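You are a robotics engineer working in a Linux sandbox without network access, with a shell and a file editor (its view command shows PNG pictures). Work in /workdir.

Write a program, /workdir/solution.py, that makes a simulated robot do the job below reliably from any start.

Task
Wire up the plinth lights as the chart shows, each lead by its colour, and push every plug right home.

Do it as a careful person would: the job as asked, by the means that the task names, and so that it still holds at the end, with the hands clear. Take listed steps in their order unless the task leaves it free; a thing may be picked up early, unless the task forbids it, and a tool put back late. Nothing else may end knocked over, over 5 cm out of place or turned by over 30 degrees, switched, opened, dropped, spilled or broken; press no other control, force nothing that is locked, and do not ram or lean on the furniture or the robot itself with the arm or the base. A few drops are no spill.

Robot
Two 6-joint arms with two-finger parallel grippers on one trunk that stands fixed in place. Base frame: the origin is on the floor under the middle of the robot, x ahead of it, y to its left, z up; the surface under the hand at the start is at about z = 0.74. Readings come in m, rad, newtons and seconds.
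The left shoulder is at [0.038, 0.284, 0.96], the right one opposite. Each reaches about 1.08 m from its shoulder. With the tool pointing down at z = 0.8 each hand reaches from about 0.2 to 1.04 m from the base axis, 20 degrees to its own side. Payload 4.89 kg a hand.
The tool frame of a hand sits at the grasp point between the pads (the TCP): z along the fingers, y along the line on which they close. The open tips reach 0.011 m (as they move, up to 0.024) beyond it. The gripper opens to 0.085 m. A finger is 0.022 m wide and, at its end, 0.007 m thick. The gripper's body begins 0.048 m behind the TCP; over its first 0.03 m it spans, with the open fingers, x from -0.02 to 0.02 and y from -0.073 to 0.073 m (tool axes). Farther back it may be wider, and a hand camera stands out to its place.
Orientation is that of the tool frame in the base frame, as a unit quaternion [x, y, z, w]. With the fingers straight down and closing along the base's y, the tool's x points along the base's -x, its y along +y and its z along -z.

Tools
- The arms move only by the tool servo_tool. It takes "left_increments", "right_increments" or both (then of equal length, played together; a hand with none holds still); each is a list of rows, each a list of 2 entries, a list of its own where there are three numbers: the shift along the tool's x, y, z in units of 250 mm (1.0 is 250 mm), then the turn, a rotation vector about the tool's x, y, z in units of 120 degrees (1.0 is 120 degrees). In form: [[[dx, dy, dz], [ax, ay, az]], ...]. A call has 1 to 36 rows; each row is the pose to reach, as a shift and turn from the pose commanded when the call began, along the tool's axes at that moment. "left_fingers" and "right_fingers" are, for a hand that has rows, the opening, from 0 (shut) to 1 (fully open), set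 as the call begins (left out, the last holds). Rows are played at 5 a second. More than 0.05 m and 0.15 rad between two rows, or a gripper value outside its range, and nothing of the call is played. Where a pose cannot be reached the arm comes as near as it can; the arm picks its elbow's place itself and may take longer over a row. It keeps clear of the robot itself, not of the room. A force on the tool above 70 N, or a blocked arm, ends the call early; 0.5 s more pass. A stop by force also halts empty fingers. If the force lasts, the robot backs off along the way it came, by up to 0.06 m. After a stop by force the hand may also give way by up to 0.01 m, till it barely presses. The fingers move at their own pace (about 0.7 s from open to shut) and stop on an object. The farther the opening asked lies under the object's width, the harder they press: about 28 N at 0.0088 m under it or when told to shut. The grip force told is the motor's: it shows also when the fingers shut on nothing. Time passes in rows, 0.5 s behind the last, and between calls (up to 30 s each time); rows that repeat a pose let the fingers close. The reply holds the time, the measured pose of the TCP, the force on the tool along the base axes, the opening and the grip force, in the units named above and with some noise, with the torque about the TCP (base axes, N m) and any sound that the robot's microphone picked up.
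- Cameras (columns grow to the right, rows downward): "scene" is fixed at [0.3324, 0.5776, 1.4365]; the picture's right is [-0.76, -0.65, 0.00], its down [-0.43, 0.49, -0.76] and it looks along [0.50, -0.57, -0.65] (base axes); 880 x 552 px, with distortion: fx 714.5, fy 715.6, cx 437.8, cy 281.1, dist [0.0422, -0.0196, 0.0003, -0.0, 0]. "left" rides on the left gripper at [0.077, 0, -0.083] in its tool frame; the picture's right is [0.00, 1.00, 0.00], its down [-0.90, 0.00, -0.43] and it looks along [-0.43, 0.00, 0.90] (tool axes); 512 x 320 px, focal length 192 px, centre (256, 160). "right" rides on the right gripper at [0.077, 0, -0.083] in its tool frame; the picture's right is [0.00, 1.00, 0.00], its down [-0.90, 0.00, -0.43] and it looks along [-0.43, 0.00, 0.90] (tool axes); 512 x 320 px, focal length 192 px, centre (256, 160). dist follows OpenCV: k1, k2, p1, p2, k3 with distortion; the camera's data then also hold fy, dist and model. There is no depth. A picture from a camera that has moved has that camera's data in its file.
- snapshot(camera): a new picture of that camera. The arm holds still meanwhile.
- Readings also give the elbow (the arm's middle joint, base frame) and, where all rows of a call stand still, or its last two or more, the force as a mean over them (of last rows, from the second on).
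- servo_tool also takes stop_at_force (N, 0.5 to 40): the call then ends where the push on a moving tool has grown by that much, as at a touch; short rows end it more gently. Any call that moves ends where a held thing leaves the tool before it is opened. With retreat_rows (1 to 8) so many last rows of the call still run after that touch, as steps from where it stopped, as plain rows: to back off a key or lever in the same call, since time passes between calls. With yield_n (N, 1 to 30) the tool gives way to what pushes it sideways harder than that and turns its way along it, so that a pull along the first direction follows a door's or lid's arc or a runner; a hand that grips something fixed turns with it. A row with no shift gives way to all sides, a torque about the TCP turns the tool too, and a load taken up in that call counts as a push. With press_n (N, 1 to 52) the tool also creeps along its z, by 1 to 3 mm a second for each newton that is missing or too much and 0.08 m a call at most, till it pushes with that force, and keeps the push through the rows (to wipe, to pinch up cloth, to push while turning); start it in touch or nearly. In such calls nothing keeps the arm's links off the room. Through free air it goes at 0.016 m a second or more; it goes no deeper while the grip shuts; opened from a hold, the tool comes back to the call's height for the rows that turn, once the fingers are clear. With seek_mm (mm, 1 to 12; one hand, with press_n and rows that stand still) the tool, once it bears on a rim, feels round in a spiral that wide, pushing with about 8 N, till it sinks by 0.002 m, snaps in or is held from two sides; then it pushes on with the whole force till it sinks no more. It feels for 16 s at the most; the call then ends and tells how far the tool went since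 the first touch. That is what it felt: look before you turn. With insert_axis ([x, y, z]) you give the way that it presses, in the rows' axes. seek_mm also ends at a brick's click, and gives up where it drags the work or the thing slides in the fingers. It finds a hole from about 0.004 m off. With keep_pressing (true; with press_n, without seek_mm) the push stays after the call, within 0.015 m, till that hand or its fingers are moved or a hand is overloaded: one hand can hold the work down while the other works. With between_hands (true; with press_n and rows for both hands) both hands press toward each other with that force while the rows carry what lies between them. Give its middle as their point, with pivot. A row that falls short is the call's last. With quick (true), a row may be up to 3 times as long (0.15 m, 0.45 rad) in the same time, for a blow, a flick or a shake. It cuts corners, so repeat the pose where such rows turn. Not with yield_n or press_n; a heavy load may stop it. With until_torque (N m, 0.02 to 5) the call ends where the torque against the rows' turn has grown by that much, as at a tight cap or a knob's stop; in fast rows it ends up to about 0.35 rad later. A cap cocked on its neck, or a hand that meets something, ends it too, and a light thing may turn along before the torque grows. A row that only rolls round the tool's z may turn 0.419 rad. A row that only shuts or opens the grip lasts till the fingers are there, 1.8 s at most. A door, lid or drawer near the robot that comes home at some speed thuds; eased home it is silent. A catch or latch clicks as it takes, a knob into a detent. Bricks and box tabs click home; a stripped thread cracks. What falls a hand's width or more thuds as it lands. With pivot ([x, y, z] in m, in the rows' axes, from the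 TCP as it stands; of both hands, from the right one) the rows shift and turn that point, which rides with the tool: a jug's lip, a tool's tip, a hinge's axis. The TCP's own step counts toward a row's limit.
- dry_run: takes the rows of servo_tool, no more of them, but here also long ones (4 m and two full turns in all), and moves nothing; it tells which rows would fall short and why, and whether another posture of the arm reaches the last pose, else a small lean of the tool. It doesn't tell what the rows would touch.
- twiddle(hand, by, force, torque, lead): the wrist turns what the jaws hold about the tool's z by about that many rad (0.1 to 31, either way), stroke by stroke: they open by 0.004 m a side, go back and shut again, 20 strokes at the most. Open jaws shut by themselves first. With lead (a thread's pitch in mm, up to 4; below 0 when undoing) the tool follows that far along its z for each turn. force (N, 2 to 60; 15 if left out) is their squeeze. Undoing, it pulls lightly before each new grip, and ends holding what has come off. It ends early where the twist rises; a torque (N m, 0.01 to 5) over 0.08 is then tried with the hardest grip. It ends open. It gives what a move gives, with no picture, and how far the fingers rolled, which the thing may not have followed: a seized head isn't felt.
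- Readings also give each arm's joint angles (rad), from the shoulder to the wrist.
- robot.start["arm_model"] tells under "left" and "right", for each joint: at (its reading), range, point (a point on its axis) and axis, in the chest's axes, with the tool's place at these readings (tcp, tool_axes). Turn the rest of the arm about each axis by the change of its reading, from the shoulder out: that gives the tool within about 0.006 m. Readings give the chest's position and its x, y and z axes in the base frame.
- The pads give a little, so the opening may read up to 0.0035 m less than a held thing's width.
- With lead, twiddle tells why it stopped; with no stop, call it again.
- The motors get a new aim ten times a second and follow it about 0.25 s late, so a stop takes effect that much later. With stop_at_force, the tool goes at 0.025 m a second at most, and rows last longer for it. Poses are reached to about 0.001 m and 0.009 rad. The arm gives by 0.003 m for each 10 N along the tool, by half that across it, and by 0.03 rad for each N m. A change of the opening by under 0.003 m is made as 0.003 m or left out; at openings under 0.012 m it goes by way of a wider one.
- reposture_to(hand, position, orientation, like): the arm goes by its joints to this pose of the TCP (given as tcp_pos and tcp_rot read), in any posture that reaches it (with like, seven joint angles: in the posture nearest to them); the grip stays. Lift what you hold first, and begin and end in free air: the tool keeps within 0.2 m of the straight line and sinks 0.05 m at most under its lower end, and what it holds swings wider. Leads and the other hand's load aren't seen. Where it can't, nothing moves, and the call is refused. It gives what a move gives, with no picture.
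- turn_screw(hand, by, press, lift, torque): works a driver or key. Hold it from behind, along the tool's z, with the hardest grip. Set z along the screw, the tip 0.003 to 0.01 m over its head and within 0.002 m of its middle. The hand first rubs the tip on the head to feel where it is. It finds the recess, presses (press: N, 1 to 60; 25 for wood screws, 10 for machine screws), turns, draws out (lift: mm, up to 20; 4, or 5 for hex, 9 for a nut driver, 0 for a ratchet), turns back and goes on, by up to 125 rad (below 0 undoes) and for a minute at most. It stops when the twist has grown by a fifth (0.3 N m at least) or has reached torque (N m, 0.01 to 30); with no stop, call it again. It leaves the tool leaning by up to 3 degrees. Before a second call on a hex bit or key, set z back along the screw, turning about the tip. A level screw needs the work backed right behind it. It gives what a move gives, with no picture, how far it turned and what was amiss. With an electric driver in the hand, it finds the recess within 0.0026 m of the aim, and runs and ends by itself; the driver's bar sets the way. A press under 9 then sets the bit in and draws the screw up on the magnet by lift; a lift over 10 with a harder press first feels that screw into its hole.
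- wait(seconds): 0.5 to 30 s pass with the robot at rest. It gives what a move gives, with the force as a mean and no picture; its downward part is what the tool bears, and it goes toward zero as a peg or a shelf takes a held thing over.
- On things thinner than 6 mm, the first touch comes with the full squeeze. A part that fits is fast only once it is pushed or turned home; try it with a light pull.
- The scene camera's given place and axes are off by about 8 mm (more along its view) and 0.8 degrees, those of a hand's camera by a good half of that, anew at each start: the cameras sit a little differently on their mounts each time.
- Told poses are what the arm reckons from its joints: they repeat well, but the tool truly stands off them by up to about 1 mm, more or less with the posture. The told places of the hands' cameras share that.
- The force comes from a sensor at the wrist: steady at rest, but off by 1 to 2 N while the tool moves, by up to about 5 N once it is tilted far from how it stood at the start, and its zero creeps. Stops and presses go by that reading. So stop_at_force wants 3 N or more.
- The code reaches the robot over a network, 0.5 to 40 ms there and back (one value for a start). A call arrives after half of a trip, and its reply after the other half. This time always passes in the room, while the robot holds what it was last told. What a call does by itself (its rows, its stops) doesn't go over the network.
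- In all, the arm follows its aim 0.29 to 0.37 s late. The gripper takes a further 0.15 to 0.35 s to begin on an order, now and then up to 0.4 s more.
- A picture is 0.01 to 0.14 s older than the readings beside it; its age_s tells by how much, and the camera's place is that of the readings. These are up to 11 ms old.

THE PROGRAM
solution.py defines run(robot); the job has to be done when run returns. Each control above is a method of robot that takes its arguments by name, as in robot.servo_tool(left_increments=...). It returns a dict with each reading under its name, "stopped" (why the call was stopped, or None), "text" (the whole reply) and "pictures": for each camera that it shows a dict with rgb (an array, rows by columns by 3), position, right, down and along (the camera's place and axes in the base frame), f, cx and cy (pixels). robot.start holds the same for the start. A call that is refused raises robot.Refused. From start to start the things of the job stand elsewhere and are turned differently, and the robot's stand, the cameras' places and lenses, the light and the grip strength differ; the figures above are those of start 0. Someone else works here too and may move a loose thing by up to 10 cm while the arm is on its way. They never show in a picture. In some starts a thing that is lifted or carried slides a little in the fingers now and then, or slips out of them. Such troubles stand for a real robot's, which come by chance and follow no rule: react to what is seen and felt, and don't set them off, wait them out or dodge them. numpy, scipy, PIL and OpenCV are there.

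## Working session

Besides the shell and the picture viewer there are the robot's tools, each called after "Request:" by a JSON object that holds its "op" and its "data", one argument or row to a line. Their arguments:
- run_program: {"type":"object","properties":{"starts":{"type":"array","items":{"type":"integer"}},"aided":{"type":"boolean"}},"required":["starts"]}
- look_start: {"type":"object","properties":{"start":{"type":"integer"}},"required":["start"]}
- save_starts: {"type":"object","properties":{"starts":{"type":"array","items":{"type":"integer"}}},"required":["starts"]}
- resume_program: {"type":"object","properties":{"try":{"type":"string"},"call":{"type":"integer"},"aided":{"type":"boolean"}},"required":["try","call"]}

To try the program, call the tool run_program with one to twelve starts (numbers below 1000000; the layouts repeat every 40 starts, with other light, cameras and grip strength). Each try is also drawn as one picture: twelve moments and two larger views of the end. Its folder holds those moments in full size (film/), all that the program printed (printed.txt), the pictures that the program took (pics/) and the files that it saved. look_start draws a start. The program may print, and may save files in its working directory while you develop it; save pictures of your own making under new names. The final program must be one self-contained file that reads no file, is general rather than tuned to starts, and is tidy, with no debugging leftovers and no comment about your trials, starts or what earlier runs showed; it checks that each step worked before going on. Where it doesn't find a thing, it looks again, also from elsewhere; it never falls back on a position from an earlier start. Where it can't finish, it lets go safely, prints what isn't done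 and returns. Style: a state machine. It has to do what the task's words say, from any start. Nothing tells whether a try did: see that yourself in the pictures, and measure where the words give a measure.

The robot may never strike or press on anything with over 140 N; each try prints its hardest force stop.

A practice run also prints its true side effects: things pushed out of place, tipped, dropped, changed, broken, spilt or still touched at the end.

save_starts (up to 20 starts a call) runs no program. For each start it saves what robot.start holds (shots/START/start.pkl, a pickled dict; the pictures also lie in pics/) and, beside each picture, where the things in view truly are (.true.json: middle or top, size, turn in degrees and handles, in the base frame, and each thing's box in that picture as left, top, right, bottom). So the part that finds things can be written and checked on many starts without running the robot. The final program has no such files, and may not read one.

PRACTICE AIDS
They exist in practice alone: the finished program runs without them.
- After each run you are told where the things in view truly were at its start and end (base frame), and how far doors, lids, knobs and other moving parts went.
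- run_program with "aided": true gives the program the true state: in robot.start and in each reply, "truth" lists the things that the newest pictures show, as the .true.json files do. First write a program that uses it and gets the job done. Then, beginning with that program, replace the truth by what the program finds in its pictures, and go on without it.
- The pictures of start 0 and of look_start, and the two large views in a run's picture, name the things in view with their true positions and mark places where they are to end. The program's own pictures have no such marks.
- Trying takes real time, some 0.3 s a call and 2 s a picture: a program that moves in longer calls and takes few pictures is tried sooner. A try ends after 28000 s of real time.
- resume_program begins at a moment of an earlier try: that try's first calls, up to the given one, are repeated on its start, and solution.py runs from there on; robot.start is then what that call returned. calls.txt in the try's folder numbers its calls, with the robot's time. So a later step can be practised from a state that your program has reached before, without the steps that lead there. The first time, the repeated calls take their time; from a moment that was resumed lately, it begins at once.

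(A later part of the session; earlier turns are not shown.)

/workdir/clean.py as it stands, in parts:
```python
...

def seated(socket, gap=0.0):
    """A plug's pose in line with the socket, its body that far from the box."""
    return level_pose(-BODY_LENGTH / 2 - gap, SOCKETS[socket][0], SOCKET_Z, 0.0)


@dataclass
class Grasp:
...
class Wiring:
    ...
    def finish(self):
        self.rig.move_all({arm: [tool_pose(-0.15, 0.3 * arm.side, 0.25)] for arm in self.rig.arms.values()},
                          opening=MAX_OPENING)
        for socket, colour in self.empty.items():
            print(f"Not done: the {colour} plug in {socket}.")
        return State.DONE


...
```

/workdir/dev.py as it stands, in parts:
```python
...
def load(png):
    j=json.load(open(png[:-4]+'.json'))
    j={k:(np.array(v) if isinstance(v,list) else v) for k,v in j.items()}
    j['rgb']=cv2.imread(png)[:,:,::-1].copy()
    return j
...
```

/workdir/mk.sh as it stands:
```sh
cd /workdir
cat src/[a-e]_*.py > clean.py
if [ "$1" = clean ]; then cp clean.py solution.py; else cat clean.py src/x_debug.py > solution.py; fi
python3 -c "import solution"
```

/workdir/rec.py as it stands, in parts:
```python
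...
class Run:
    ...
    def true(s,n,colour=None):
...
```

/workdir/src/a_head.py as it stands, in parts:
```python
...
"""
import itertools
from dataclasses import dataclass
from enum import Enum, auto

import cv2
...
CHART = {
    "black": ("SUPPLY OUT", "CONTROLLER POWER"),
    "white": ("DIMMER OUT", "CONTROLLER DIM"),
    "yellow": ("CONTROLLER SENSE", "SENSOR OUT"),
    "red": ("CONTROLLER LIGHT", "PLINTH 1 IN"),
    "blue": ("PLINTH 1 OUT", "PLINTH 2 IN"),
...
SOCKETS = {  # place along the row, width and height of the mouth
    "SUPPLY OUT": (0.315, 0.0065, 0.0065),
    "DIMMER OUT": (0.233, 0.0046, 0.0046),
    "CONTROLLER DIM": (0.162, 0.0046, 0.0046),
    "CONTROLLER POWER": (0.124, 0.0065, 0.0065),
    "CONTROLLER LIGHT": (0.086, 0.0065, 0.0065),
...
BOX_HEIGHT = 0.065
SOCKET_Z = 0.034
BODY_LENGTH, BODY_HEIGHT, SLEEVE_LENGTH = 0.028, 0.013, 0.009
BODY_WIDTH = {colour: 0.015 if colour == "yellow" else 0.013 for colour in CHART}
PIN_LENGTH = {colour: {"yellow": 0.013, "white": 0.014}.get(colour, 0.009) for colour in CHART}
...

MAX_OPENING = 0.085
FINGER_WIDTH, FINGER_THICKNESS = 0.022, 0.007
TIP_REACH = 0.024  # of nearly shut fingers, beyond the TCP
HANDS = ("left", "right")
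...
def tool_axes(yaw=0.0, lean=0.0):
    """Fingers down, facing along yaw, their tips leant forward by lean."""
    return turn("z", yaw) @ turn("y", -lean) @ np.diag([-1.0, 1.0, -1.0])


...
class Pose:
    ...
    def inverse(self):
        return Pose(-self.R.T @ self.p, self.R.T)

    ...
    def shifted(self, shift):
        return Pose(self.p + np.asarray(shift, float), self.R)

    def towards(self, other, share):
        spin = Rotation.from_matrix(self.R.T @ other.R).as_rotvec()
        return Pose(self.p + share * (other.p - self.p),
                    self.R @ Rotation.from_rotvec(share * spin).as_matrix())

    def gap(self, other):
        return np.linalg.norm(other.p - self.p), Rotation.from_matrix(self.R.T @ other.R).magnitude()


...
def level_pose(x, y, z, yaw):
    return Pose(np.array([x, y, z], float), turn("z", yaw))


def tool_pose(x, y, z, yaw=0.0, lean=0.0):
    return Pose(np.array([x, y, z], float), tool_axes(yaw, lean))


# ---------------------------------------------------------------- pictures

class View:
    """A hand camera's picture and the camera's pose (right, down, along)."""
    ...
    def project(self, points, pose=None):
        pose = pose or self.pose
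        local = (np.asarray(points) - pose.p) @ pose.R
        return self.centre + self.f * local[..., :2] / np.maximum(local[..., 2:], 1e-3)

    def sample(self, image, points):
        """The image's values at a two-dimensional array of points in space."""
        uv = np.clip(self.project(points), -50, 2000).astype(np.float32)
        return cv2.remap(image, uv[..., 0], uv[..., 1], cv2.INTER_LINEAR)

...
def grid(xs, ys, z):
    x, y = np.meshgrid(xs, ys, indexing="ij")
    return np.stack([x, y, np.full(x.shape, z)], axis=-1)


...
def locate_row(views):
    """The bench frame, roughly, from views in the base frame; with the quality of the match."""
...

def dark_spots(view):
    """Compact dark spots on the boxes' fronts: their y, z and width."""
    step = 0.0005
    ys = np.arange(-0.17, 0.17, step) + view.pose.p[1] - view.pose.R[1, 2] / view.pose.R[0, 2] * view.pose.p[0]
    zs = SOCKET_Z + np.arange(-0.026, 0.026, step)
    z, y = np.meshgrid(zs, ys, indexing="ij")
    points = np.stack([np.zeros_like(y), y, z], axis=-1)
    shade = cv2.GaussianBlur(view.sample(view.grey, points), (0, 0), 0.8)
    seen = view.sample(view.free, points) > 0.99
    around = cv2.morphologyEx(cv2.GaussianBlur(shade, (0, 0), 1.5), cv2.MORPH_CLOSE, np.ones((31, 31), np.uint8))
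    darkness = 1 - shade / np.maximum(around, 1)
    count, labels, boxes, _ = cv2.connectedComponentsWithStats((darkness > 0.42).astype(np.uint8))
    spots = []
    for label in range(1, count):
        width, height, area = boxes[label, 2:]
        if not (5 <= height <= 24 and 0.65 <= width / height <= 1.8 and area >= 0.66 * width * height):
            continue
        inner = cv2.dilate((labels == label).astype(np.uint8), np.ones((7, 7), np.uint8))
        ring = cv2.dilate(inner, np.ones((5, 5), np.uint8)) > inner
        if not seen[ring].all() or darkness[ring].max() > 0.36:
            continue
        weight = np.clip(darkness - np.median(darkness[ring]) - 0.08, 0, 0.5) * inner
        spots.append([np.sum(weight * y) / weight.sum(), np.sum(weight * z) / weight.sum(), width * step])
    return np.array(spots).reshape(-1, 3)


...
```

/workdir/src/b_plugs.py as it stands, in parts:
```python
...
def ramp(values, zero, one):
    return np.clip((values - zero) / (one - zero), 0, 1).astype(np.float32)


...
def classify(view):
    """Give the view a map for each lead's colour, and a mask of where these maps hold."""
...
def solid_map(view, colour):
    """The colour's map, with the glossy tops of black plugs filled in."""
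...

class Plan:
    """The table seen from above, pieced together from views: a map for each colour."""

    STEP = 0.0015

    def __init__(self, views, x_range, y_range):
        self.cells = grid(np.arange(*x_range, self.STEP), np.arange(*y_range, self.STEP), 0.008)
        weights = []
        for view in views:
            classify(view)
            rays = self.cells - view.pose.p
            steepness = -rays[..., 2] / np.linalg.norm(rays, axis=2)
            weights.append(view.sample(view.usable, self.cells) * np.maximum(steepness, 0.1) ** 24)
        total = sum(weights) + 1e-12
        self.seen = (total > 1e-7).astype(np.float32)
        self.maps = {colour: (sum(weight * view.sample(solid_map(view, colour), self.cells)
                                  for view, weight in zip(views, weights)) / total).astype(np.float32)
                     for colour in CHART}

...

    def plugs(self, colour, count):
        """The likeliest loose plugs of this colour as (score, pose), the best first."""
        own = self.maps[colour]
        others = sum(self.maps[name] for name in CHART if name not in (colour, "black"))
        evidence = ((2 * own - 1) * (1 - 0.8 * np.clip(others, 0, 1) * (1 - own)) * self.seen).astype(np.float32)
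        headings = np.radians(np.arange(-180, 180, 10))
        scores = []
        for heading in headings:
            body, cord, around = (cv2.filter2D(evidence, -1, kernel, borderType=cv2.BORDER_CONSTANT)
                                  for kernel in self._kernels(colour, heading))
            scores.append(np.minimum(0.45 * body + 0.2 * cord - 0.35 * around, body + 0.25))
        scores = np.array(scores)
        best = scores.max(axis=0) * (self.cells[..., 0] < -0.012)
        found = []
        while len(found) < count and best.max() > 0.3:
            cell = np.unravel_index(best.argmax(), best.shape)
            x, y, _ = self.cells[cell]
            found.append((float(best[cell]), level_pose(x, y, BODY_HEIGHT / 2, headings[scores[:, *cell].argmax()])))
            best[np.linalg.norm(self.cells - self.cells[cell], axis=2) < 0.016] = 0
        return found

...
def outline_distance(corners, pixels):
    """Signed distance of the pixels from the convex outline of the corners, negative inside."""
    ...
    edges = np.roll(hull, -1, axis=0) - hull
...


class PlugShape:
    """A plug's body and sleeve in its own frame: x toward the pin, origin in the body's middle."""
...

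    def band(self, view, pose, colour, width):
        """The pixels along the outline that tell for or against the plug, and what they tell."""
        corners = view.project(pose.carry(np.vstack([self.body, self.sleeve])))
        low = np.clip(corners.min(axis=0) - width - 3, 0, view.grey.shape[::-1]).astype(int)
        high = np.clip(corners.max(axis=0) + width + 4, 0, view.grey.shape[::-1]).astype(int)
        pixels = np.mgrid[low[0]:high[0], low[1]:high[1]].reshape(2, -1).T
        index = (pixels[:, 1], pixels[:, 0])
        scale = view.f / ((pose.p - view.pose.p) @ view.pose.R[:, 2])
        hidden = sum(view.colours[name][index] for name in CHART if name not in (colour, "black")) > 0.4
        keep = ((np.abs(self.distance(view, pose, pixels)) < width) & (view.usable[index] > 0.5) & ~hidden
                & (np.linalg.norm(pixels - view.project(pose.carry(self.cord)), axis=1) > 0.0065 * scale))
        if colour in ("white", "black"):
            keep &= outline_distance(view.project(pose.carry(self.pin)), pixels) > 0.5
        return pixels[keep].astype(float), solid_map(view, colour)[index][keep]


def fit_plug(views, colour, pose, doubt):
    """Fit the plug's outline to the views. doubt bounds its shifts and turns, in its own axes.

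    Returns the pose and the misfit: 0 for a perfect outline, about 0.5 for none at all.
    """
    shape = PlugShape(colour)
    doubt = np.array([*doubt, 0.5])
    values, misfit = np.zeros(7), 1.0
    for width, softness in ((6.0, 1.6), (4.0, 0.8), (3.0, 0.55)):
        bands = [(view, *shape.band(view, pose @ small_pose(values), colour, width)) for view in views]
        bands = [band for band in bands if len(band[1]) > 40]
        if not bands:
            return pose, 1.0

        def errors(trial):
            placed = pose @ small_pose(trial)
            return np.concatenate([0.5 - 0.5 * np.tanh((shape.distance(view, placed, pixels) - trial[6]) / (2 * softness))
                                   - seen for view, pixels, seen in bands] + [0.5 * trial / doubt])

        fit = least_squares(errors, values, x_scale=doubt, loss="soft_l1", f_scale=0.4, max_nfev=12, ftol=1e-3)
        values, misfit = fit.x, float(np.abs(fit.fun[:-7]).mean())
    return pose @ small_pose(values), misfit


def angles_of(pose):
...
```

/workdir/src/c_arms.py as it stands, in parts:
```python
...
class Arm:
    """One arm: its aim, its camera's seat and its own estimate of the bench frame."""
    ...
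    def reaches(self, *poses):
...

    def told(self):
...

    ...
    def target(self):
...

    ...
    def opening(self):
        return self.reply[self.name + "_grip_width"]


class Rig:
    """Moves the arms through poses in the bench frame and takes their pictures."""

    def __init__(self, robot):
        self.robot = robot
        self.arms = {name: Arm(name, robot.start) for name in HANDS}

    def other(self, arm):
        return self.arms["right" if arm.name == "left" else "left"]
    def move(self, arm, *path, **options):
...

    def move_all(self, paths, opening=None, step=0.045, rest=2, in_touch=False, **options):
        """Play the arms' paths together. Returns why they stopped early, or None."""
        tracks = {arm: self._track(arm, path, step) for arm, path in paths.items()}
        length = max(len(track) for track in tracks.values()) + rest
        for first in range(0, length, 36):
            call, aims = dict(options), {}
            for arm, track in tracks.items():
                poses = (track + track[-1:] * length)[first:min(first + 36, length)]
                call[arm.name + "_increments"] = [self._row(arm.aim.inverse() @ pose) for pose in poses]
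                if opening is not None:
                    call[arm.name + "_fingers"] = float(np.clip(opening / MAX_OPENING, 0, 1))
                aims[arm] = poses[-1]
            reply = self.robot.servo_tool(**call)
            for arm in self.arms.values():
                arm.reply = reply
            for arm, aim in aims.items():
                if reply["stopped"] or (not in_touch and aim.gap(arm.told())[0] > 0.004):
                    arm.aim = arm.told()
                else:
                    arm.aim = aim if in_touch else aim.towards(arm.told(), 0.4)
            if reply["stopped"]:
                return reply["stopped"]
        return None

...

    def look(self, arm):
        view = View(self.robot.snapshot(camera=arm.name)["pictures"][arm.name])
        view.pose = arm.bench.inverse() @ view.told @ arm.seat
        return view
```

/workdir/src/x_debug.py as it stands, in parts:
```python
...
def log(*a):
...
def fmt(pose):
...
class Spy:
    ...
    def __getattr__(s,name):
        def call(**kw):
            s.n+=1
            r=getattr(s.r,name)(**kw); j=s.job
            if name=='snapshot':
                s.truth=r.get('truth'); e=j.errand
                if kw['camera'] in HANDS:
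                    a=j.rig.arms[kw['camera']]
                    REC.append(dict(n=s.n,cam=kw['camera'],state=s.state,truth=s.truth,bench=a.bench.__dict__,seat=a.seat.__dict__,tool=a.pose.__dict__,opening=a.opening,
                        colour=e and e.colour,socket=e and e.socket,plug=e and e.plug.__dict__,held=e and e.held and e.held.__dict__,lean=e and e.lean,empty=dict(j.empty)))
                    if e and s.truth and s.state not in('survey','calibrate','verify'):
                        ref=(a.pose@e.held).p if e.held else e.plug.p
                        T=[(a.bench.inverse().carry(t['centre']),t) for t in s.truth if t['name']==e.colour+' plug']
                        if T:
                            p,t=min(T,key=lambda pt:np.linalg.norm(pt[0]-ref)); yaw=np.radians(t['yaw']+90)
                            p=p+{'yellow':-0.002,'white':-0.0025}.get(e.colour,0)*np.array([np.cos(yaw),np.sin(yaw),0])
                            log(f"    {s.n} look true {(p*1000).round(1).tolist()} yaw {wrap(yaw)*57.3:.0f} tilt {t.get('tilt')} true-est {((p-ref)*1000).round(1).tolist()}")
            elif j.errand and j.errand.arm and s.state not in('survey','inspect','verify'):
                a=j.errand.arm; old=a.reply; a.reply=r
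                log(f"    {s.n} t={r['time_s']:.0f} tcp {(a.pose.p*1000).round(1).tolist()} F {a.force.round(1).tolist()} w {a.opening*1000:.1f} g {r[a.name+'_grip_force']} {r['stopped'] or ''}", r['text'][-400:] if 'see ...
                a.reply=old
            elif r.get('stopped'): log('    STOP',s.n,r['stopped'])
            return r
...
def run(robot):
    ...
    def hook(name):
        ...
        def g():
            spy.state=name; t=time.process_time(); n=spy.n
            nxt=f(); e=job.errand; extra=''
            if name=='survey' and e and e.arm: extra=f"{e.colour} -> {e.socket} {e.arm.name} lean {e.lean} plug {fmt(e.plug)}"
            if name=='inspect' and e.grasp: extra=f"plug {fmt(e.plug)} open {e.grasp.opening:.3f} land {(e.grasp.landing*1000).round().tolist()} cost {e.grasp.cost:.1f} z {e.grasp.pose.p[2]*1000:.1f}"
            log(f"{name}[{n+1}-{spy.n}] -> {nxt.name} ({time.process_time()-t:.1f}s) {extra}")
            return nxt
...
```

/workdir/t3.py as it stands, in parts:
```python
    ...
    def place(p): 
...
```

```bash
cd /workdir && python3 - <<'EOF'
import re
s=open('src/b_plugs.py').read()
# plan: hide seated plugs, on-top test
s=s.replace('''    def __init__(self, views, x_range, y_range):
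''','''    def __init__(self, views, x_range, y_range, filled=()):
''')
s=s.replace('''            weights.append(view.sample(view.usable, self.cells) * np.maximum(steepness, 0.1) ** 24)
''','''            weights.append(view.sample(view.usable * past_plugs(view, filled), self.cells) * np.maximum(steepness, 0.1) ** 24)
''')
s=s.replace('''class Plan:
''','''def past_plugs(view, sockets):
    """A mask of the pixels that don't show the plugs in these sockets."""
    mask = np.ones(view.grey.shape, np.float32)
    corners = np.array(list(itertools.product((-0.028, 0.014), (-0.009, 0.009), (-0.008, 0.008))))
    for socket in sockets:
        pixels = np.clip(view.project(seated(socket).carry(corners)), -5000, 5000)
        cv2.fillConvexPoly(mask, cv2.convexHull(np.rint(pixels).astype(np.int32)), 0.0)
    return mask


class Plan:
''')
s=s.replace('''    def plugs(self, colour, count):''','''    def lies_on(self, upper, lower):
        """Whether one lead's cord breaks the other's line more than it is broken by it."""
        over, under = self._breaks(upper, lower), self._breaks(lower, upper)
        return over >= 3 and over > 1.5 * under

    def _breaks(self, upper, lower):
        line, cover = self.maps[lower] > 0.45, self.maps[upper] > 0.5
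        if upper in NEUTRAL and lower not in NEUTRAL:
            cover = ndimage.binary_dilation(cover, iterations=2)
        between = np.zeros_like(line)
        for angle, near in itertools.product(np.arange(16) * np.pi / 16, (5, 9)):
            steps = np.rint(np.outer([near, -near, near + 3, -near - 3], [np.cos(angle), np.sin(angle)])).astype(int)
            between |= np.all([np.roll(line, step, (0, 1)) for step in steps], axis=0)
        return int(np.sum(between & cover & (self.maps[lower] < 0.3)))

    def plugs(self, colour, count):''')
a=s.index('    def band(self'); 
s=s[:a]+'''    def band(self, view, pose, colour, width):
        """The pixels along the outline that tell for or against the plug, and what they tell."""
        corners = view.project(pose.carry(np.vstack([self.body, self.sleeve])))
        low = np.clip(corners.min(axis=0) - width - 3, 0, view.grey.shape[::-1]).astype(int)
        high = np.clip(corners.max(axis=0) + width + 4, 0, view.grey.shape[::-1]).astype(int)
        pixels = np.mgrid[low[0]:high[0], low[1]:high[1]].reshape(2, -1).T
        index = (pixels[:, 1], pixels[:, 0])
        scale = view.f / ((pose.p - view.pose.p) @ view.pose.R[:, 2])
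        keep = ((np.abs(self.distance(view, pose, pixels)) < width) & (view.usable[index] > 0.5)
                & (other_leads(view, colour)[index] < 0.4)
                & (np.linalg.norm(pixels - view.project(pose.carry(self.cord)), axis=1) > 0.0065 * scale))
        if colour in NEUTRAL:
            keep &= outline_distance(view.project(pose.carry(self.pin)), pixels) > 0.5
        return pixels[keep].astype(float), solid_map(view, colour)[index][keep]


def other_leads(view, colour):
    """How far each pixel shows a lead of another colour."""
    maps = [view.colours[name] for name in CHART if name not in (colour, "black")]
    if colour != "black":
        maps.append(view.colours["black"] * ramp(view.contrast, 0.55, 0.4))
    return np.clip(sum(maps), 0, 1)


def fit_plug(views, colour, pose):
    """Fit the outline of a plug that lies on the table to the views.

    Returns the pose and the misfit: 0 for a perfect outline, about 0.5 for none at all.
    """
    def placed(values):
        return pose @ level_pose(values[0], values[1], 0.0, values[2])

    shape = PlugShape(colour)
    doubt = np.array([0.004, 0.004, 0.2, 0.3])
    values, misfit = np.zeros(4), 1.0
    for width, softness in ((6.0, 1.6), (4.0, 0.8), (3.0, 0.55)):
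        bands = [(view, *shape.band(view, placed(values), colour, width)) for view in views]
        bands = [band for band in bands if len(band[1]) > 40]
        if not bands:
            return pose, 1.0

        def errors(trial):
            inside = [0.5 - 0.5 * np.tanh((shape.distance(view, placed(trial), pixels) - trial[3]) / (2 * softness))
                      for view, pixels, _ in bands]
            return np.concatenate([np.concatenate(inside) - np.concatenate([seen for _, _, seen in bands]),
                                   0.5 * trial / doubt])

        fit = least_squares(errors, values, x_scale=doubt, loss="soft_l1", f_scale=0.4, max_nfev=12, ftol=1e-3)
        values, misfit = fit.x, float(np.abs(fit.fun[:-4]).mean())
    return placed(values), misfit


def angles_of(pose):
    """A plug's heading, the rise of its pin and its roll."""
    heading, dip, roll = Rotation.from_matrix(pose.R).as_euler("ZYX")
    return heading, -dip, roll
'''
open('src/b_plugs.py','w').write(s)

s=open('src/a_head.py').read()
s=s.replace('''MAX_OPENING = 0.085''','''CORD_LENGTH = 0.33
NEUTRAL = ("black", "white")

MAX_OPENING = 0.085''')
s=s.replace('''def dark_spots(view):''','''def seated(socket, gap=0.0):
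    """A plug's pose in line with the socket, its body that far from the box."""
    return level_pose(-BODY_LENGTH / 2 - gap, SOCKETS[socket][0], SOCKET_Z, 0.0)


def dark_spots(view):''')
open('src/a_head.py','w').write(s)

s=open('src/c_arms.py').read()
s=s.replace('''    def look(self, arm):''','''    def settle(self, arm, pose):
        """Go to the pose, and make up for what the arm falls short."""
        self.move(arm, pose, step=0.012)
        for _ in range(3):
            if arm.pose.gap(pose)[0] < 0.0007:
                break
            arm.aim = arm.aim.towards(arm.told(), 0.7)
            self.move(arm, pose)

    def look(self, arm):''')
open('src/c_arms.py','w').write(s)
EOF
cat > src/d_grasp.py <<'EOF'


# ---------------------------------------------------------------- planning a grasp

def relief(views, colour, centre):
    """The places round the centre where this lead lies: x, y, height and radius of each."""
    step = 0.0015
    span, heights = np.arange(-56, 57) * step, np.arange(0, 0.056, 0.002)
    cells = np.concatenate([grid(span, span, z) for z in heights]) + [*centre[:2], 0]
    evidence, weight = 0.3 * np.log(0.05), 0.3
    for view in views:
        own = solid_map(view, colour) * (ramp(view.contrast, 0.75, 0.55) if colour == "black" else 1)
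        known = view.sample(view.usable * (1 - other_leads(view, colour) * (1 - own)), cells)
        evidence = evidence + known * np.log(view.sample(cv2.GaussianBlur(own, (0, 0), 0.9), cells) + 0.05)
        weight = weight + known
    score = (np.exp(evidence / weight) * (weight > 2.0)).reshape(len(heights), len(span), len(span))
    there = score.max(axis=0) > 0.42
    smooth = ndimage.gaussian_filter(score, (0.5, 1, 1))
    peak = np.maximum(smooth - 0.85 * smooth.max(axis=0), 1e-9)
    height = np.tensordot(heights, peak, 1) / peak.sum(axis=0)
    thick = cv2.morphologyEx(ndimage.binary_fill_holes(there).astype(np.uint8) if colour == "black" else there.astype(np.uint8),
                             cv2.MORPH_OPEN, cv2.getStructuringElement(cv2.MORPH_ELLIPSE, (8, 8))) > 0
    radius = np.where(thick, BODY_HEIGHT / 2, 0.002)
    return np.column_stack([cells[:len(span)][there][:, :2], np.maximum(height, radius)[there], radius[there]])


def obstacles_near(views, colour, plug):
    """Cords and other plugs round the plug: x, y, height and radius of each point."""
    found = []
    for name in CHART:
        points = relief(views, name, plug.p)
        along, across, _ = np.abs(plug.inverse().carry(points[:, :3]) + [0.002, 0, 0]).T
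        beside = across - BODY_WIDTH[colour] / 2
        if name == colour:
            behind = (plug.inverse().carry(points[:, :3])[:, 0] < 0) & (across < 0.007) & (points[:, 2] < 0.013)
            points = points[~((along < 0.036) & (beside < 0.005) | behind)]
        elif name in NEUTRAL:  # the plug's own shadow and its bright pin
            points = points[~((along < 0.032) & (beside < 0.004) & (points[:, 2] < 0.0065))]
        found.append(points)
    return np.concatenate(found)


def hand_points(opening):
    """Points on the outside of the gripper and its camera, in the tool frame."""
    half = opening / 2
    sections = [(TIP_REACH, 0.011, half + 0.007), (-0.012, 0.012, half + 0.011), (-0.022, 0.016, half + 0.03),
                (-0.035, 0.02, 0.055), (-0.048, 0.02, 0.066), (-0.08, 0.038, 0.066)]
    points = [[x * a, y * b, z] for z, x, y in sections for a in (-1, 1) for b in (-1, -0.5, 0, 0.5, 1)]
    return np.array(points + [[0.085 + x, y, -0.09 + z] for x, y, z in itertools.product((-0.025, 0.025), repeat=3)])


def clears_boxes(pose, opening):
    x, _, z = pose.carry(hand_points(opening)).T
    return not np.any((x > -0.002) & (z < BOX_HEIGHT + 0.003) | (x > 0.01) & (z < 0.088) | (x > 0.08))


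def tips_pose(plug, lean, along=0.0, across=0.0, height=0.0015):
    """The tool's pose at a plug on the table, with the fingers' lowest corners at that height."""
    frame = level_pose(*plug.p[:2], 0.0, angles_of(plug)[0])
    axes = frame.R @ tool_axes(0.0, lean)
    tips = frame.carry([along - 0.002, across, height + FINGER_WIDTH / 2 * abs(np.sin(lean))])
    return Pose(tips - TIP_REACH * axes[:, 2], axes)


@dataclass
class Approach:
    """The way of the open fingers: down at the first pose, then on through the others."""
    poses: list
    opening: float
    cost: float


ABOVE_PLUG = BODY_HEIGHT + 0.0025


def approach_routes():
    """Routes of the finger tips to the plug, as (along, across, height), with a cost for each.

    Where a cord is in the way the fingers come down next to it and push it aside: over the
    plug if the cord hangs high, else along the table from before or behind the plug.
    """
    for height, shift in itertools.product((0.0015, 0.005), (0.0, -0.003, -0.006, 0.002)):
        end, cost = (shift, 0.0, height), 200 * abs(shift) + 150 * (height - 0.0015)
        yield [end], cost
        if shift in (0.0, -0.003):
            for along, across in itertools.product((-0.03, -0.015, 0, 0.015, 0.03), np.arange(-6, 7) * 0.0075):
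                yield [(along, across, ABOVE_PLUG), (shift, 0.0, ABOVE_PLUG), end], cost + 0.6 + 15 * np.hypot(along, across)
        if shift == 0.0:
            for along in (-0.06, -0.05, -0.04, -0.03, -0.02, -0.01, 0.01, 0.02, 0.03):
                yield [(along, 0.0, height), end], cost + 0.6 + 15 * abs(along)
            for along, across in itertools.product((0.044, 0.056), np.arange(-6, 7) * 0.0075):
                yield [(along, across, height), (along, 0.0, height), end], cost + 0.6 + 15 * (along + abs(across))


def plan_approach(arm, colour, plug, lean, obstacles, filled):
    """The way down round the plug that disturbs the least, or None."""
    frame = level_pose(*plug.p[:2], 0.0, angles_of(plug)[0]).inverse()
    points, radius = frame.carry(obstacles[:, :3]), obstacles[:, 3]
    fixed = frame.carry(np.array([seated(name).carry([x, y, 0.0065]) for name in filled for y in (-0.009, 0.009)
                                  for x in np.arange(-0.034, 0.015, 0.008)]).reshape(-1, 3))
    stiffness = np.where(radius > 0.003, 3.0, 0.3) + (points[:, 2] > 0.018) * 5 * np.exp((obstacles[:, 0] + 0.055) / 0.012)

    def within(items, place, reach):
        lag = 0.5 * lean * items[:, 2]
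        return ((np.abs(items[:, 0] - place[0] + 0.002 + lag) < FINGER_WIDTH / 2 + 0.0015 + lag)
                & (np.abs(items[:, 1] - place[1]) < reach))

    options = []
    for (route, cost), room in itertools.product(approach_routes(), (0.009, 0.006)):
        reach = (BODY_WIDTH[colour] + room) / 2 + FINGER_THICKNESS + 0.0005
        level = route[0][2]
        tall = points[:, 2] + radius > level + 0.001
        places = [a + (np.array(b) - a) * share for a, b in zip(route, route[1:]) for share in (0.25, 0.5, 0.75, 1)]
        if any(within(fixed, place, reach + 0.002).any() for place in [route[0]] + places):
            continue
        landed_on = tall & within(points, route[0], reach + 0.002 * (len(route) > 1))
        swept = tall & np.any([within(points, place, reach) for place in places] or [landed_on], axis=0)
        pinched = (within(points, route[-1], reach) & (points[:, 2] + radius > route[-1][2] + 0.001)
                   & (points[:, 2] < level + 0.002))
        cost += 0.15 * np.sum(landed_on | pinched) + 0.02 * stiffness[swept].sum() + 100 * (0.009 - room)
        options.append((cost, len(options), route, BODY_WIDTH[colour] + room))
    for cost, _, route, opening in sorted(options):
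        poses = [tips_pose(plug, lean, *place) for place in route]
        if arm.reaches(*poses) and all(clears_boxes(pose, opening) for pose in poses):
            return Approach(poses, opening, cost)
    return None


# ---------------------------------------------------------------- choosing the order

@dataclass
class Errand:
    """One plug on its way to one socket."""
    colour: str
    socket: str
    plug: Pose
    arm: Arm = None
    lean: float = 0.0
    approach: Approach = None
    held: Pose = None  # the plug in the tool frame


def cord_path(first, second):
    """How a cord runs between two plugs, seen from above."""
    ends = [plug.carry([-BODY_LENGTH / 2 - SLEEVE_LENGTH, 0, 0])[:2] for plug in (first, second)]
    t = np.linspace(0, 1, 60)[:, None]
    for reach in np.arange(0.02, 0.3, 0.005):
        inner = [end - reach * plug.R[:2, 0] for end, plug in zip(ends, (first, second))]
        path = (1 - t) ** 3 * ends[0] + 3 * t * (1 - t) * ((1 - t) * inner[0] + t * inner[1]) + t ** 3 * ends[1]
        if np.linalg.norm(np.diff(path, axis=0), axis=1).sum() > CORD_LENGTH:
            break
    return np.vstack([first.p[:2], path, second.p[:2]])


def cover_cost(path, plug):
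    """How much a cord that hangs from a socket would be in the way of taking up the plug."""
    distance = np.linalg.norm(path - plug.p[:2], axis=1).min()
    return float(ramp(distance, 0.032, 0.01) * (1 + 6 * ramp(plug.p[0], -0.085, -0.05)))


def crowding(points, plug):
    """How much of something lies where the fingers have to go round the plug."""
    along, across, _ = plug.inverse().carry(points).T
    return float(np.clip((np.sum((np.abs(along + 0.002) < 0.013) & (np.abs(across) < 0.018)) - 10) / 40, 0, 3))


def errands_for(colour, plugs, sockets):
    """Pair plugs with sockets so that the lead doesn't cross itself."""
    if len(plugs) == 2:
        forward = plugs[0].R[:, 0] + plugs[1].R[:, 0] + [0.5, 0, 0]
        plugs = sorted(plugs, key=lambda plug: np.cross(plug.p, forward)[2])
    else:
        sockets = sorted(sockets, key=lambda name: abs(SOCKETS[name][0] - plugs[0].p[1]))
    return [Errand(colour, socket, plug) for plug, socket in zip(plugs, sockets)]


def hindrances(plan, errands, colour):
    """For each set of this lead's errands done (as bits), what it adds to the cost of each errand."""
    own = [k for k, errand in enumerate(errands) if errand.colour == colour]
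    points, table = plan.points(colour), {}
    covers = {other: len(own) == 2 and plan.lies_on(colour, other) for other in {e.colour for e in errands} - {colour}}
    for done in itertools.chain(*(itertools.combinations(own, count) for count in range(len(own) + 1))):
        ends = {name: seated(name) for name in CHART[colour]}
        ends.update({errands[k].socket: errands[k].plug for k in own if k not in done})
        path = cord_path(*ends.values())
        half_done = len(own) - len(done) == 1
        costs = []
        for errand in errands:
            if errand.colour == colour:
                left, right = ({**ends, errand.socket: seated(errand.socket)}[name].p[1] for name in CHART[colour])
                costs.append(0.0 if done else 0.8 * ramp(left - right, 0.06, -0.02) + ramp(left - right, 0.22, 0.32))
            elif done or half_done:
                costs.append(cover_cost(path, errand.plug) + 0.1 * half_done)
            else:
                costs.append(crowding(points, errand.plug) + covers[errand.colour])
        table[sum(1 << k for k in done)] = np.array(costs)
    return sum(1 << k for k in own), table


def rank_errands(plan, errands):
    """What all the errands would cost, in their best order, with each of them done first."""
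    tables = [hindrances(plan, errands, colour) for colour in {errand.colour for errand in errands}]
    rest = np.zeros(1 << len(errands))
    for done in range(len(rest) - 2, -1, -1):
        costs = sum(table[done & bits] for bits, table in tables)
        totals = [np.inf if done >> k & 1 else cost + rest[done | 1 << k] for k, cost in enumerate(costs)]
        rest[done] = min(totals)
    return totals
EOF
cat > src/e_job.py <<'EOF'


# ---------------------------------------------------------------- the state machine

class State(Enum):
    FIND_ROW = auto()
    CALIBRATE = auto()
    SURVEY = auto()
    INSPECT = auto()
    GRASP = auto()
    CARRY = auto()
    ENTER = auto()
    PUSH = auto()
    PUT_DOWN = auto()
    RELEASE = auto()
    FINISH = auto()
    DONE = auto()


LEANS = (0.15, 0.22, 0.3, 0.38, 0.46)
TRAVEL_Z = 0.125
CARRY_Z = 0.06


class Wiring:
    def __init__(self, robot):
        self.rig = Rig(robot)
        self.left, self.right = (self.rig.arms[name] for name in HANDS)
        self.start_views = [View(robot.start["pictures"][name]) for name in HANDS]
        self.empty = {socket: colour for colour, sockets in CHART.items() for socket in sockets}
        self.attempts = Counter()
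        self.errand = None
        self.plan = None

    def run(self):
        state = State.FIND_ROW
        while state is not State.DONE:
            state = getattr(self, state.name.lower())()

    @property
    def filled(self):
        return [socket for socket in SOCKETS if socket not in self.empty]

    def find_row(self):
        quality, rough = locate_row(self.start_views)
        self.left.bench = self.right.bench = rough
        return State.CALIBRATE

    def calibrate(self):
        views = {self.left: [], self.right: []}
        for x, y, z, yaw, lean in ((-0.05, 0.05, 0.09, 0, 0.35), (-0.045, 0, 0.09, 0.55, 0.35), (-0.04, -0.04, 0.085, 0, 0.7),
                                   (-0.045, 0, 0.09, -0.55, 0.35), (-0.085, -0.02, 0.075, 0, 0.05)):
            self.rig.move_all({arm: [tool_pose(x, y + middle, z, yaw, lean)]
                               for arm, middle in ((self.left, 0.15), (self.right, -0.22))}, rest=3)
            for arm in views:
                views[arm].append(self.rig.look(arm))
        for arm in views:
            result = calibrate(views[arm], arm.bench)
            if result is None:
                return State.FINISH
            arm.bench, arm.seat = result
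        return State.SURVEY

    def survey(self):
        if not self.empty:
            return State.FINISH
        views = []
        for places in ((0.07, -0.35), (0.27, -0.14)):
            self.rig.move_all({arm: [tool_pose(-0.1, y, 0.21, 0, -0.1)] for arm, y in zip((self.left, self.right), places)},
                              opening=MAX_OPENING, rest=3)
            views += [self.rig.look(self.left), self.rig.look(self.right)]
        self.plan = Plan(views, (-0.3, 0.0), (-0.5, 0.4), self.filled)
        errands = []
        for colour in CHART:
            sockets = [name for name in CHART[colour] if name in self.empty]
            plugs = [plug for score, plug in self.plan.plugs(colour, len(sockets)) if score > 0.5] if sockets else []
            if plugs:
                errands += errands_for(colour, plugs, sockets)
        costs = rank_errands(self.plan, errands) if errands else []
        for _, k in sorted((cost + 1.5 * self.attempts[errands[k].socket], k) for k, cost in enumerate(costs)):
            self.errand = errands[k]
            if self.attempts[self.errand.socket] < 4 and self.pick_arm():
                self.attempts[self.errand.socket] += 1
                return State.INSPECT
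        return State.FINISH

    def pick_arm(self):
        errand = self.errand
        middle = (errand.plug.p[1] + SOCKETS[errand.socket][0]) / 2 + self.left.bench.p[1]
        for lean in LEANS:
            grasp = tips_pose(errand.plug, lean)
            home = seated(errand.socket, -0.01) @ errand.plug.inverse() @ grasp
            for arm in sorted(self.rig.arms.values(), key=lambda arm: -arm.side * middle):
                if arm.reaches(grasp.shifted([0.005, 0, 0]), home) and clears_boxes(grasp.shifted([0.003, 0, 0]), 0.022):
                    errand.arm, errand.lean = arm, lean
                    return True
        return False

    def inspect(self):
        errand = self.errand
        arm, other = errand.arm, self.rig.other(errand.arm)
        x, y, _ = errand.plug.p
        views = []
        for ahead, aside, lean in ((0.02, 0.06 * arm.side, 0.25), (0.02, -0.06 * arm.side, 0.25), (0.06, 0.0, 0.0)):
            pose = tool_pose(x + ahead, y + aside, 0.11, 0, lean)
            while not arm.reaches(pose):
                pose = pose.shifted([-0.005, 0, 0])
            self.rig.move_all({arm: [pose], other: [tool_pose(-0.15, 0.45 * other.side, 0.25)]}, rest=3)
            views.append(self.rig.look(arm))
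        found = Plan(views, (x - 0.05, min(x + 0.05, 0)), (y - 0.05, y + 0.05), self.filled).plugs(errand.colour, 2)
        found = [plug for score, plug in found if score > 0.5 and np.linalg.norm(plug.p - errand.plug.p) < 0.03]
        if not found:
            return State.SURVEY
        errand.plug, _ = fit_plug(views, errand.colour, found[0])
        self.rig.move(arm, tips_pose(errand.plug, errand.lean, height=0.07), rest=3)
        views.append(self.rig.look(arm))
        classify(views[-1])
        self.last = fit_plug(views[-1:], errand.colour, errand.plug)
        errand.plug, self.misfit = fit_plug(views, errand.colour, errand.plug)
        self.obstacles = obstacles_near(views, errand.colour, errand.plug)
        errand.approach = plan_approach(arm, errand.colour, errand.plug, errand.lean, self.obstacles, self.filled)
        return State.GRASP if errand.approach else State.RELEASE

    def grasp(self):
        errand, rig = self.errand, self.rig
        arm, approach, width = errand.arm, errand.approach, BODY_WIDTH[errand.colour]
        first, last = approach.poses[0], approach.poses[-1]
        rig.move(arm, first.shifted([0, 0, 0.075 - first.p[2]]), opening=approach.opening, rest=4)
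        rig.move(arm, *approach.poses, step=0.004, stop_at_force=6)
        if np.linalg.norm(arm.pose.p - last.p) > 0.004:
            return State.RELEASE
        rig.move(arm, arm.target, opening=width + 0.002, rest=3)
        if arm.squeeze > 5:
            return State.RELEASE
        rig.move(arm, arm.target, opening=0.0, rest=4)
        if abs(arm.opening - width + 0.0002) > 0.0007:
            return State.RELEASE
        held = arm.pose.inverse() @ errand.plug
        errand.held = Pose(held.p * [1, 0, 1], tool_axes(0, errand.lean).T)
        rig.look(arm)
        return State.CARRY

    def holding(self):
        return abs(self.errand.arm.opening - BODY_WIDTH[self.errand.colour] + 0.0002) < 0.001

    def carry(self):
        errand, rig = self.errand, self.rig
        arm, grip = errand.arm, errand.held.inverse()
        plug = arm.pose @ errand.held
        lifted = Pose(np.array([min(plug.p[0], -0.06), plug.p[1], CARRY_Z]), plug.R)
        before = seated(errand.socket, 0.046).shifted([0, 0, CARRY_Z - SOCKET_Z])
        stopped = rig.move(arm, plug.shifted([0, 0, 0.02]) @ grip, lifted @ grip, before @ grip, step=0.008, stop_at_force=8)
        rig.look(arm)
        if not self.holding():
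            return State.RELEASE
        return State.PUT_DOWN if stopped else State.ENTER

    def depth(self):
        """How far the held plug's pin is inside the box."""
        errand = self.errand
        return (errand.arm.pose @ errand.held).carry([BODY_LENGTH / 2 + PIN_LENGTH[errand.colour], 0, 0])[0]

    def enter(self):
        errand, rig = self.errand, self.rig
        arm, pin = errand.arm, PIN_LENGTH[errand.colour]
        above = seated(errand.socket, pin + 0.008).shifted([0, 0, 0.014]) @ errand.held.inverse()
        rig.move(arm, above, step=0.012)
        touched = rig.move(arm, above.shifted([0.02, 0, 0]), step=0.001, stop_at_force=3, in_touch=True)
        error = self.depth()
        rig.look(arm)
        rig.move(arm, arm.pose.shifted([-0.005, 0, 0]), step=0.005)
        if not self.holding():
            return State.RELEASE
        if not touched or not -0.0075 < error < 0.004:
            return State.PUT_DOWN
        errand.held = errand.held.shifted(-error * errand.held.R[:, 0])
        before = seated(errand.socket, pin + 0.004) @ errand.held.inverse()
        rig.settle(arm, before)
        rig.move(arm, before.shifted([0.009, 0, 0]), step=0.001, stop_at_force=7, in_touch=True)
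        if self.depth() < 0.002:
            rig.move(arm, arm.target, in_touch=True, press_n=10, seek_mm=7, insert_axis=arm.target.R[0].tolist())
        if not self.holding():
            return State.RELEASE
        if self.depth() > 0.002:
            return State.PUSH
        rig.move(arm, arm.pose.shifted([-0.012, 0, 0]), step=0.004)
        return State.PUT_DOWN

    def push(self):
        errand, rig = self.errand, self.rig
        arm, pin = errand.arm, PIN_LENGTH[errand.colour]
        for force in (22, 32, 40):
            ahead = arm.target.shifted([pin - self.depth() + 0.016, 0, 0])
            rig.move(arm, ahead, step=0.001, rest=0, stop_at_force=force, in_touch=True)
            if rig.snapped:
                del self.empty[errand.socket]
                break
        rig.look(arm)
        return State.RELEASE

    def put_down(self):
        errand, rig = self.errand, self.rig
        arm, grip = errand.arm, errand.held.inverse()
        plug = arm.pose @ errand.held
        spot = level_pose(min(plug.p[0], -0.085), plug.p[1], BODY_HEIGHT / 2, 0.0)
        rig.move(arm, Pose(np.array([*spot.p[:2], plug.p[2]]), spot.R) @ grip, spot @ grip, step=0.005, stop_at_force=4)
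        return State.RELEASE

    def release(self):
        arm = self.errand.arm
        self.rig.move(arm, arm.target, opening=0.024, rest=4)
        pose = arm.pose
        self.rig.move(arm, pose.shifted([-0.004, 0, 0.03]), pose.shifted([-0.01, 0, TRAVEL_Z - pose.p[2]]), step=0.015)
        return State.SURVEY

    def finish(self):
        self.rig.move_all({arm: [tool_pose(-0.15, 0.3 * arm.side, 0.25)] for arm in self.rig.arms.values()},
                          opening=MAX_OPENING)
        for socket, colour in self.empty.items():
            print(f"Not done: the {colour} plug in {socket}.")
        return State.DONE


def run(robot):
    Wiring(robot).run()
EOF
python3 - <<'EOF'
s=open('/workdir/src/c_arms.py').read()
s=s.replace('''        return self.reply[self.name + "_grip_width"]
''','''        return self.reply[self.name + "_grip_width"]

    @property
    def squeeze(self):
        return self.reply[self.name + "_grip_force"]
''')
s=s.replace('''        self.arms = {name: Arm(name, robot.start) for name in HANDS}
''','''        self.arms = {name: Arm(name, robot.start) for name in HANDS}
        self.snapped = False  # whether a plug was heard to snap home during the last move
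''')
s=s.replace('''        length = max(len(track) for track in tracks.values()) + rest
''','''        length = max(len(track) for track in tracks.values()) + rest
        self.snapped = False
''')
s=s.replace('''            reply = self.robot.servo_tool(**call)
''','''            reply = self.robot.servo_tool(**call)
            self.snapped |= re.search("heard:.*(snap|click)", reply["text"]) is not None
''')
open('/workdir/src/c_arms.py','w').write(s)
s=open('/workdir/src/a_head.py').read()
s=s.replace('import itertools\n','import itertools\nimport re\nfrom collections import Counter\n')
open('/workdir/src/a_head.py','w').write(s)
s=open('/workdir/src/x_debug.py').read()
s=s.replace('''{r['stopped'] or ''}", r['text'][-400:] if 'seek_mm' in kw else '')''','''{(r['stopped'] or '').replace('the force on the tool changed by as much as was asked','TOUCH').split('; the commanded')[0].split('):')[-1]}",[l for l in r['text'].split('\\n') if l.startswith('heard')] or '','SEEK' if 'seek_mm' in kw else '')''')
s=s.replace('''            if name=='inspect' and e.grasp: extra=f"plug {fmt(e.plug)} open {e.grasp.opening:.3f} land {(e.grasp.landing*1000).round().tolist()} cost {e.grasp.cost:.1f} z {e.grasp.pose.p[2]*1000:.1f}"''',
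'''            if name=='inspect' and e.approach:
                z=tips_pose(e.plug,e.lean,height=0); route=[((p.p-z.p)@e.plug.R*1000).round().astype(int).tolist() for p in e.approach.poses]
                extra=f"plug {fmt(e.plug)} misfit {job.misfit:.2f} last {job.last[1]:.2f} {((job.last[0].p-e.plug.p)*1000).round(1)[:2].tolist()} open {e.approach.opening:.3f} route {route} cost {e.approach.cost:.1f}"''')
s=s.replace('''{t.get('tilt')} true-est {((p-ref)*1000).round(1).tolist()}")''','''{t.get('tilt')} true-est {((p-ref)*1000).round(1).tolist()}")''')
s=s.replace("if e and s.truth and s.state not in('survey','calibrate','verify'):","if e and s.truth and s.state not in('survey','calibrate','verify') and (s.state!='inspect' or a.pose.p[2]<0.1):")
open('/workdir/src/x_debug.py','w').write(s)
EOF
sh mk.sh
cat > t5.py <<'EOF'
from rec import *
import time
start=pickle.load(open('shots/4/start.pkl','rb'))
for d,ns in (('008_start4',[23,25,27,29]),('008_start4',[59,61,63,65]),('008_start4',[95,97,99,101]),('008_start4',[131,133,135,137]),('008_start4',[150,152,154,156]),('008_start4',[175,177,179,181]),('008_start9',[23,25,27,29]),('008_start9',[59,61,63,65]),('008_start9',[95,97,99,101]),('008_start9',[262,264,266,268])):
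    r=Run(d); V=[r.view(n) for n in ns]; x=r.R[ns[-1]]; t=time.time()
    arm=S.Arm(x['cam'],start); arm.bench=S.Pose(**x['bench'])
    for v in V: S.classify(v)
    p0=S.Pose(**x['plug']); p0=S.level_pose(*p0.p[:2],0.0065,S.angles_of(p0)[0])
    p,m=S.fit_plug(V,x['colour'],p0)
    c,tp,yaw,_=min(r.true(ns[-1],x['colour']),key=lambda q:np.linalg.norm(q[1]-p.p))
    o=S.obstacles_near(V,x['colour'],p); t1=time.time()
    a=S.plan_approach(arm,x['colour'],p,0.15,o,[k for k in S.SOCKETS if k not in x['empty']])
    z=S.tips_pose(p,0.15,height=0)
    print(d,ns[-1],c,((tp-p.p)@p.R*1000).round(1),round(np.degrees(yaw-S.angles_of(p)[0]),1),round(m,2),len(o),[((q.p-z.p)@p.R*1000).round().astype(int).tolist() for q in a.poses],round(a.opening,3),round(a.cost,1),round(t1-t,1),round(time.time()-t1,1))
for s in [4,9,10,14,17,22,15,29]:
    D=pickle.load(open(f'runs/007_start{s}/views.pkl','rb'))
    V=[S.View(pic,S.Pose(**pose)) for tag,pic,pose,bench,truth in D[:4]]
    P=S.Plan(V[:4],(-0.3,0.0),(-0.5,0.4)); E=[]
    for c in S.CHART: E+=S.errands_for(c,[p for q,p in P.plugs(c,2)],list(S.CHART[c]))
    t=time.time(); C=S.rank_errands(P,E)
    print(s,[(e.colour[:3],round(e.plug.p[1],2).item(),round(float(c),1)) for e,c in zip(E,C)],round(time.time()-t,1))
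EOF
python3 t5.py
```

```text
008_start4 29 black [ 0.9 -0.3 -0.6] -1.3 0.19 559 [[0, 0, 2]] 0.022 0.0 1.1 0.1
008_start4 65 black [ 1.1 -0.6 -0.6] -1.5 0.19 433 [[0, 0, 2]] 0.022 0.0 1.1 0.1
008_start4 101 white [ 0.   0.8 -0.6] 0.3 0.2 1372 [[10, 0, 2], [0, 0, 2]] 0.022 0.8 1.0 0.1
008_start4 137 white [-1.1  0.6 -0.6] 0.2 0.23 1075 [[20, 0, 2], [0, 0, 2]] 0.022 8.8 1.0 0.1
008_start4 156 white [-0.   0.5 -0.6] 0.4 0.19 628 [[44, -30, 2], [44, 0, 2], [0, 0, 2]] 0.022 2.8 1.0 0.1
008_start4 181 white [ 4.1  3.3 -0.6] 5.6 0.19 526 [[44, -30, 5], [44, 0, 5], [0, 0, 5]] 0.022 3.5 1.0 0.1
008_start9 29 white [-0.5 -0.5 -1.6] -0.3 0.21 408 [[0, 0, 2]] 0.022 0.0 1.0 0.1
008_start9 65 black [ 0.5 -0.2 -1.6] -0.4 0.2 1466 [[0, 0, 2]] 0.022 0.0 1.1 0.1
008_start9 101 black [ 2.  -2.  -1.6] -0.3 0.18 745 [[10, 0, 2], [0, 0, 2]] 0.019 5.2 1.1 0.2
008_start9 268 red [ 0.4 -0.4 -0.3] -0.5 0.11 752 [[0, 0, 2]] 0.022 0.0 1.1 0.1
4 [('bla', 0.22, 2.9), ('bla', 0.15, 4.0), ('whi', 0.22, 6.4), ('whi', 0.15, 4.4), ('yel', -0.06, 2.9), ('yel', -0.14, 3.7), ('red', 0.1, 3.2), ('red', 0.02, 3.7), ('blu', -0.21, 5.1), ('blu', -0.28, 9.6), ('gre', -0.21, 4.1), ('gre', -0.28, 4.8)] 0.3
9 [('bla', 0.1, 3.3), ('bla', 0.03, 4.3), ('whi', 0.33, 3.9), ('whi', 0.26, 3.1), ('yel', -0.07, 11.8), ('yel', -0.13, 5.3), ('red', 0.07, 5.3), ('red', -0.01, 3.9), ('blu', -0.35, 3.8), ('blu', -0.42, 4.1), ('gre', -0.22, 3.5), ('gre', -0.28, 3.1)] 0.3
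10 [('bla', 0.18, 2.2), ('bla', 0.11, 2.2), ('whi', 0.24, 4.1), ('whi', 0.17, 4.1), ('yel', 0.04, 3.5), ('yel', -0.03, 5.9), ('red', 0.06, 3.6), ('red', -0.01, 4.3), ('blu', -0.37, 4.4), ('blu', -0.43, 4.2), ('gre', -0.17, 3.0), ('gre', -0.24, 2.2)] 0.2
14 [('bla', 0.18, 1.5), ('bla', 0.1, 1.7), ('whi', 0.32, 2.3), ('whi', 0.26, 3.0), ('yel', -0.06, 8.8), ('yel', -0.14, 7.3), ('red', 0.05, 2.1), ('red', -0.02, 2.0), ('blu', -0.31, 3.5), ('blu', -0.38, 4.1), ('gre', -0.2, 2.7), ('gre', -0.27, 1.7)] 0.3
17 [('bla', 0.18, 2.5), ('bla', 0.1, 2.6), ('whi', 0.31, 3.2), ('whi', 0.24, 2.5), ('yel', -0.04, 2.9), ('yel', -0.11, 3.9), ('red', 0.07, 3.2), ('red', -0.0, 3.1), ('blu', -0.33, 2.5), ('blu', -0.41, 3.4), ('gre', -0.17, 3.2), ('gre', -0.23, 8.7)] 0.3
22 [('bla', 0.2, 2.9), ('bla', 0.13, 2.6), ('whi', 0.34, 2.1), ('whi', 0.27, 1.3), ('yel', -0.06, 3.1), ('yel', -0.13, 4.1), ('red', 0.05, 1.3), ('red', -0.02, 1.5), ('blu', -0.33, 2.9), ('blu', -0.4, 2.2), ('gre', -0.11, 2.1), ('gre', -0.19, 1.3)] 0.3
15 [('bla', 0.17, 5.1), ('bla', 0.1, 6.2), ('whi', 0.3, 4.6), ('whi', 0.23, 4.8), ('yel', -0.06, 12.3), ('yel', -0.11, 7.1), ('red', 0.05, 5.0), ('red', -0.02, 5.0), ('blu', -0.23, 4.6), ('blu', -0.23, 5.2), ('gre', -0.18, 6.5), ('gre', -0.19, 5.2)] 0.3
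29 [('bla', 0.18, 3.7), ('bla', 0.11, 4.2), ('whi', 0.22, 3.9), ('whi', 0.15, 6.6), ('yel', -0.08, 3.5), ('yel', -0.15, 4.6), ('red', 0.11, 6.0), ('red', 0.04, 7.1), ('blu', -0.37, 11.3), ('blu', -0.44, 5.3), ('gre', -0.19, 3.3), ('gre', -0.26, 2.5)] 0.3
```

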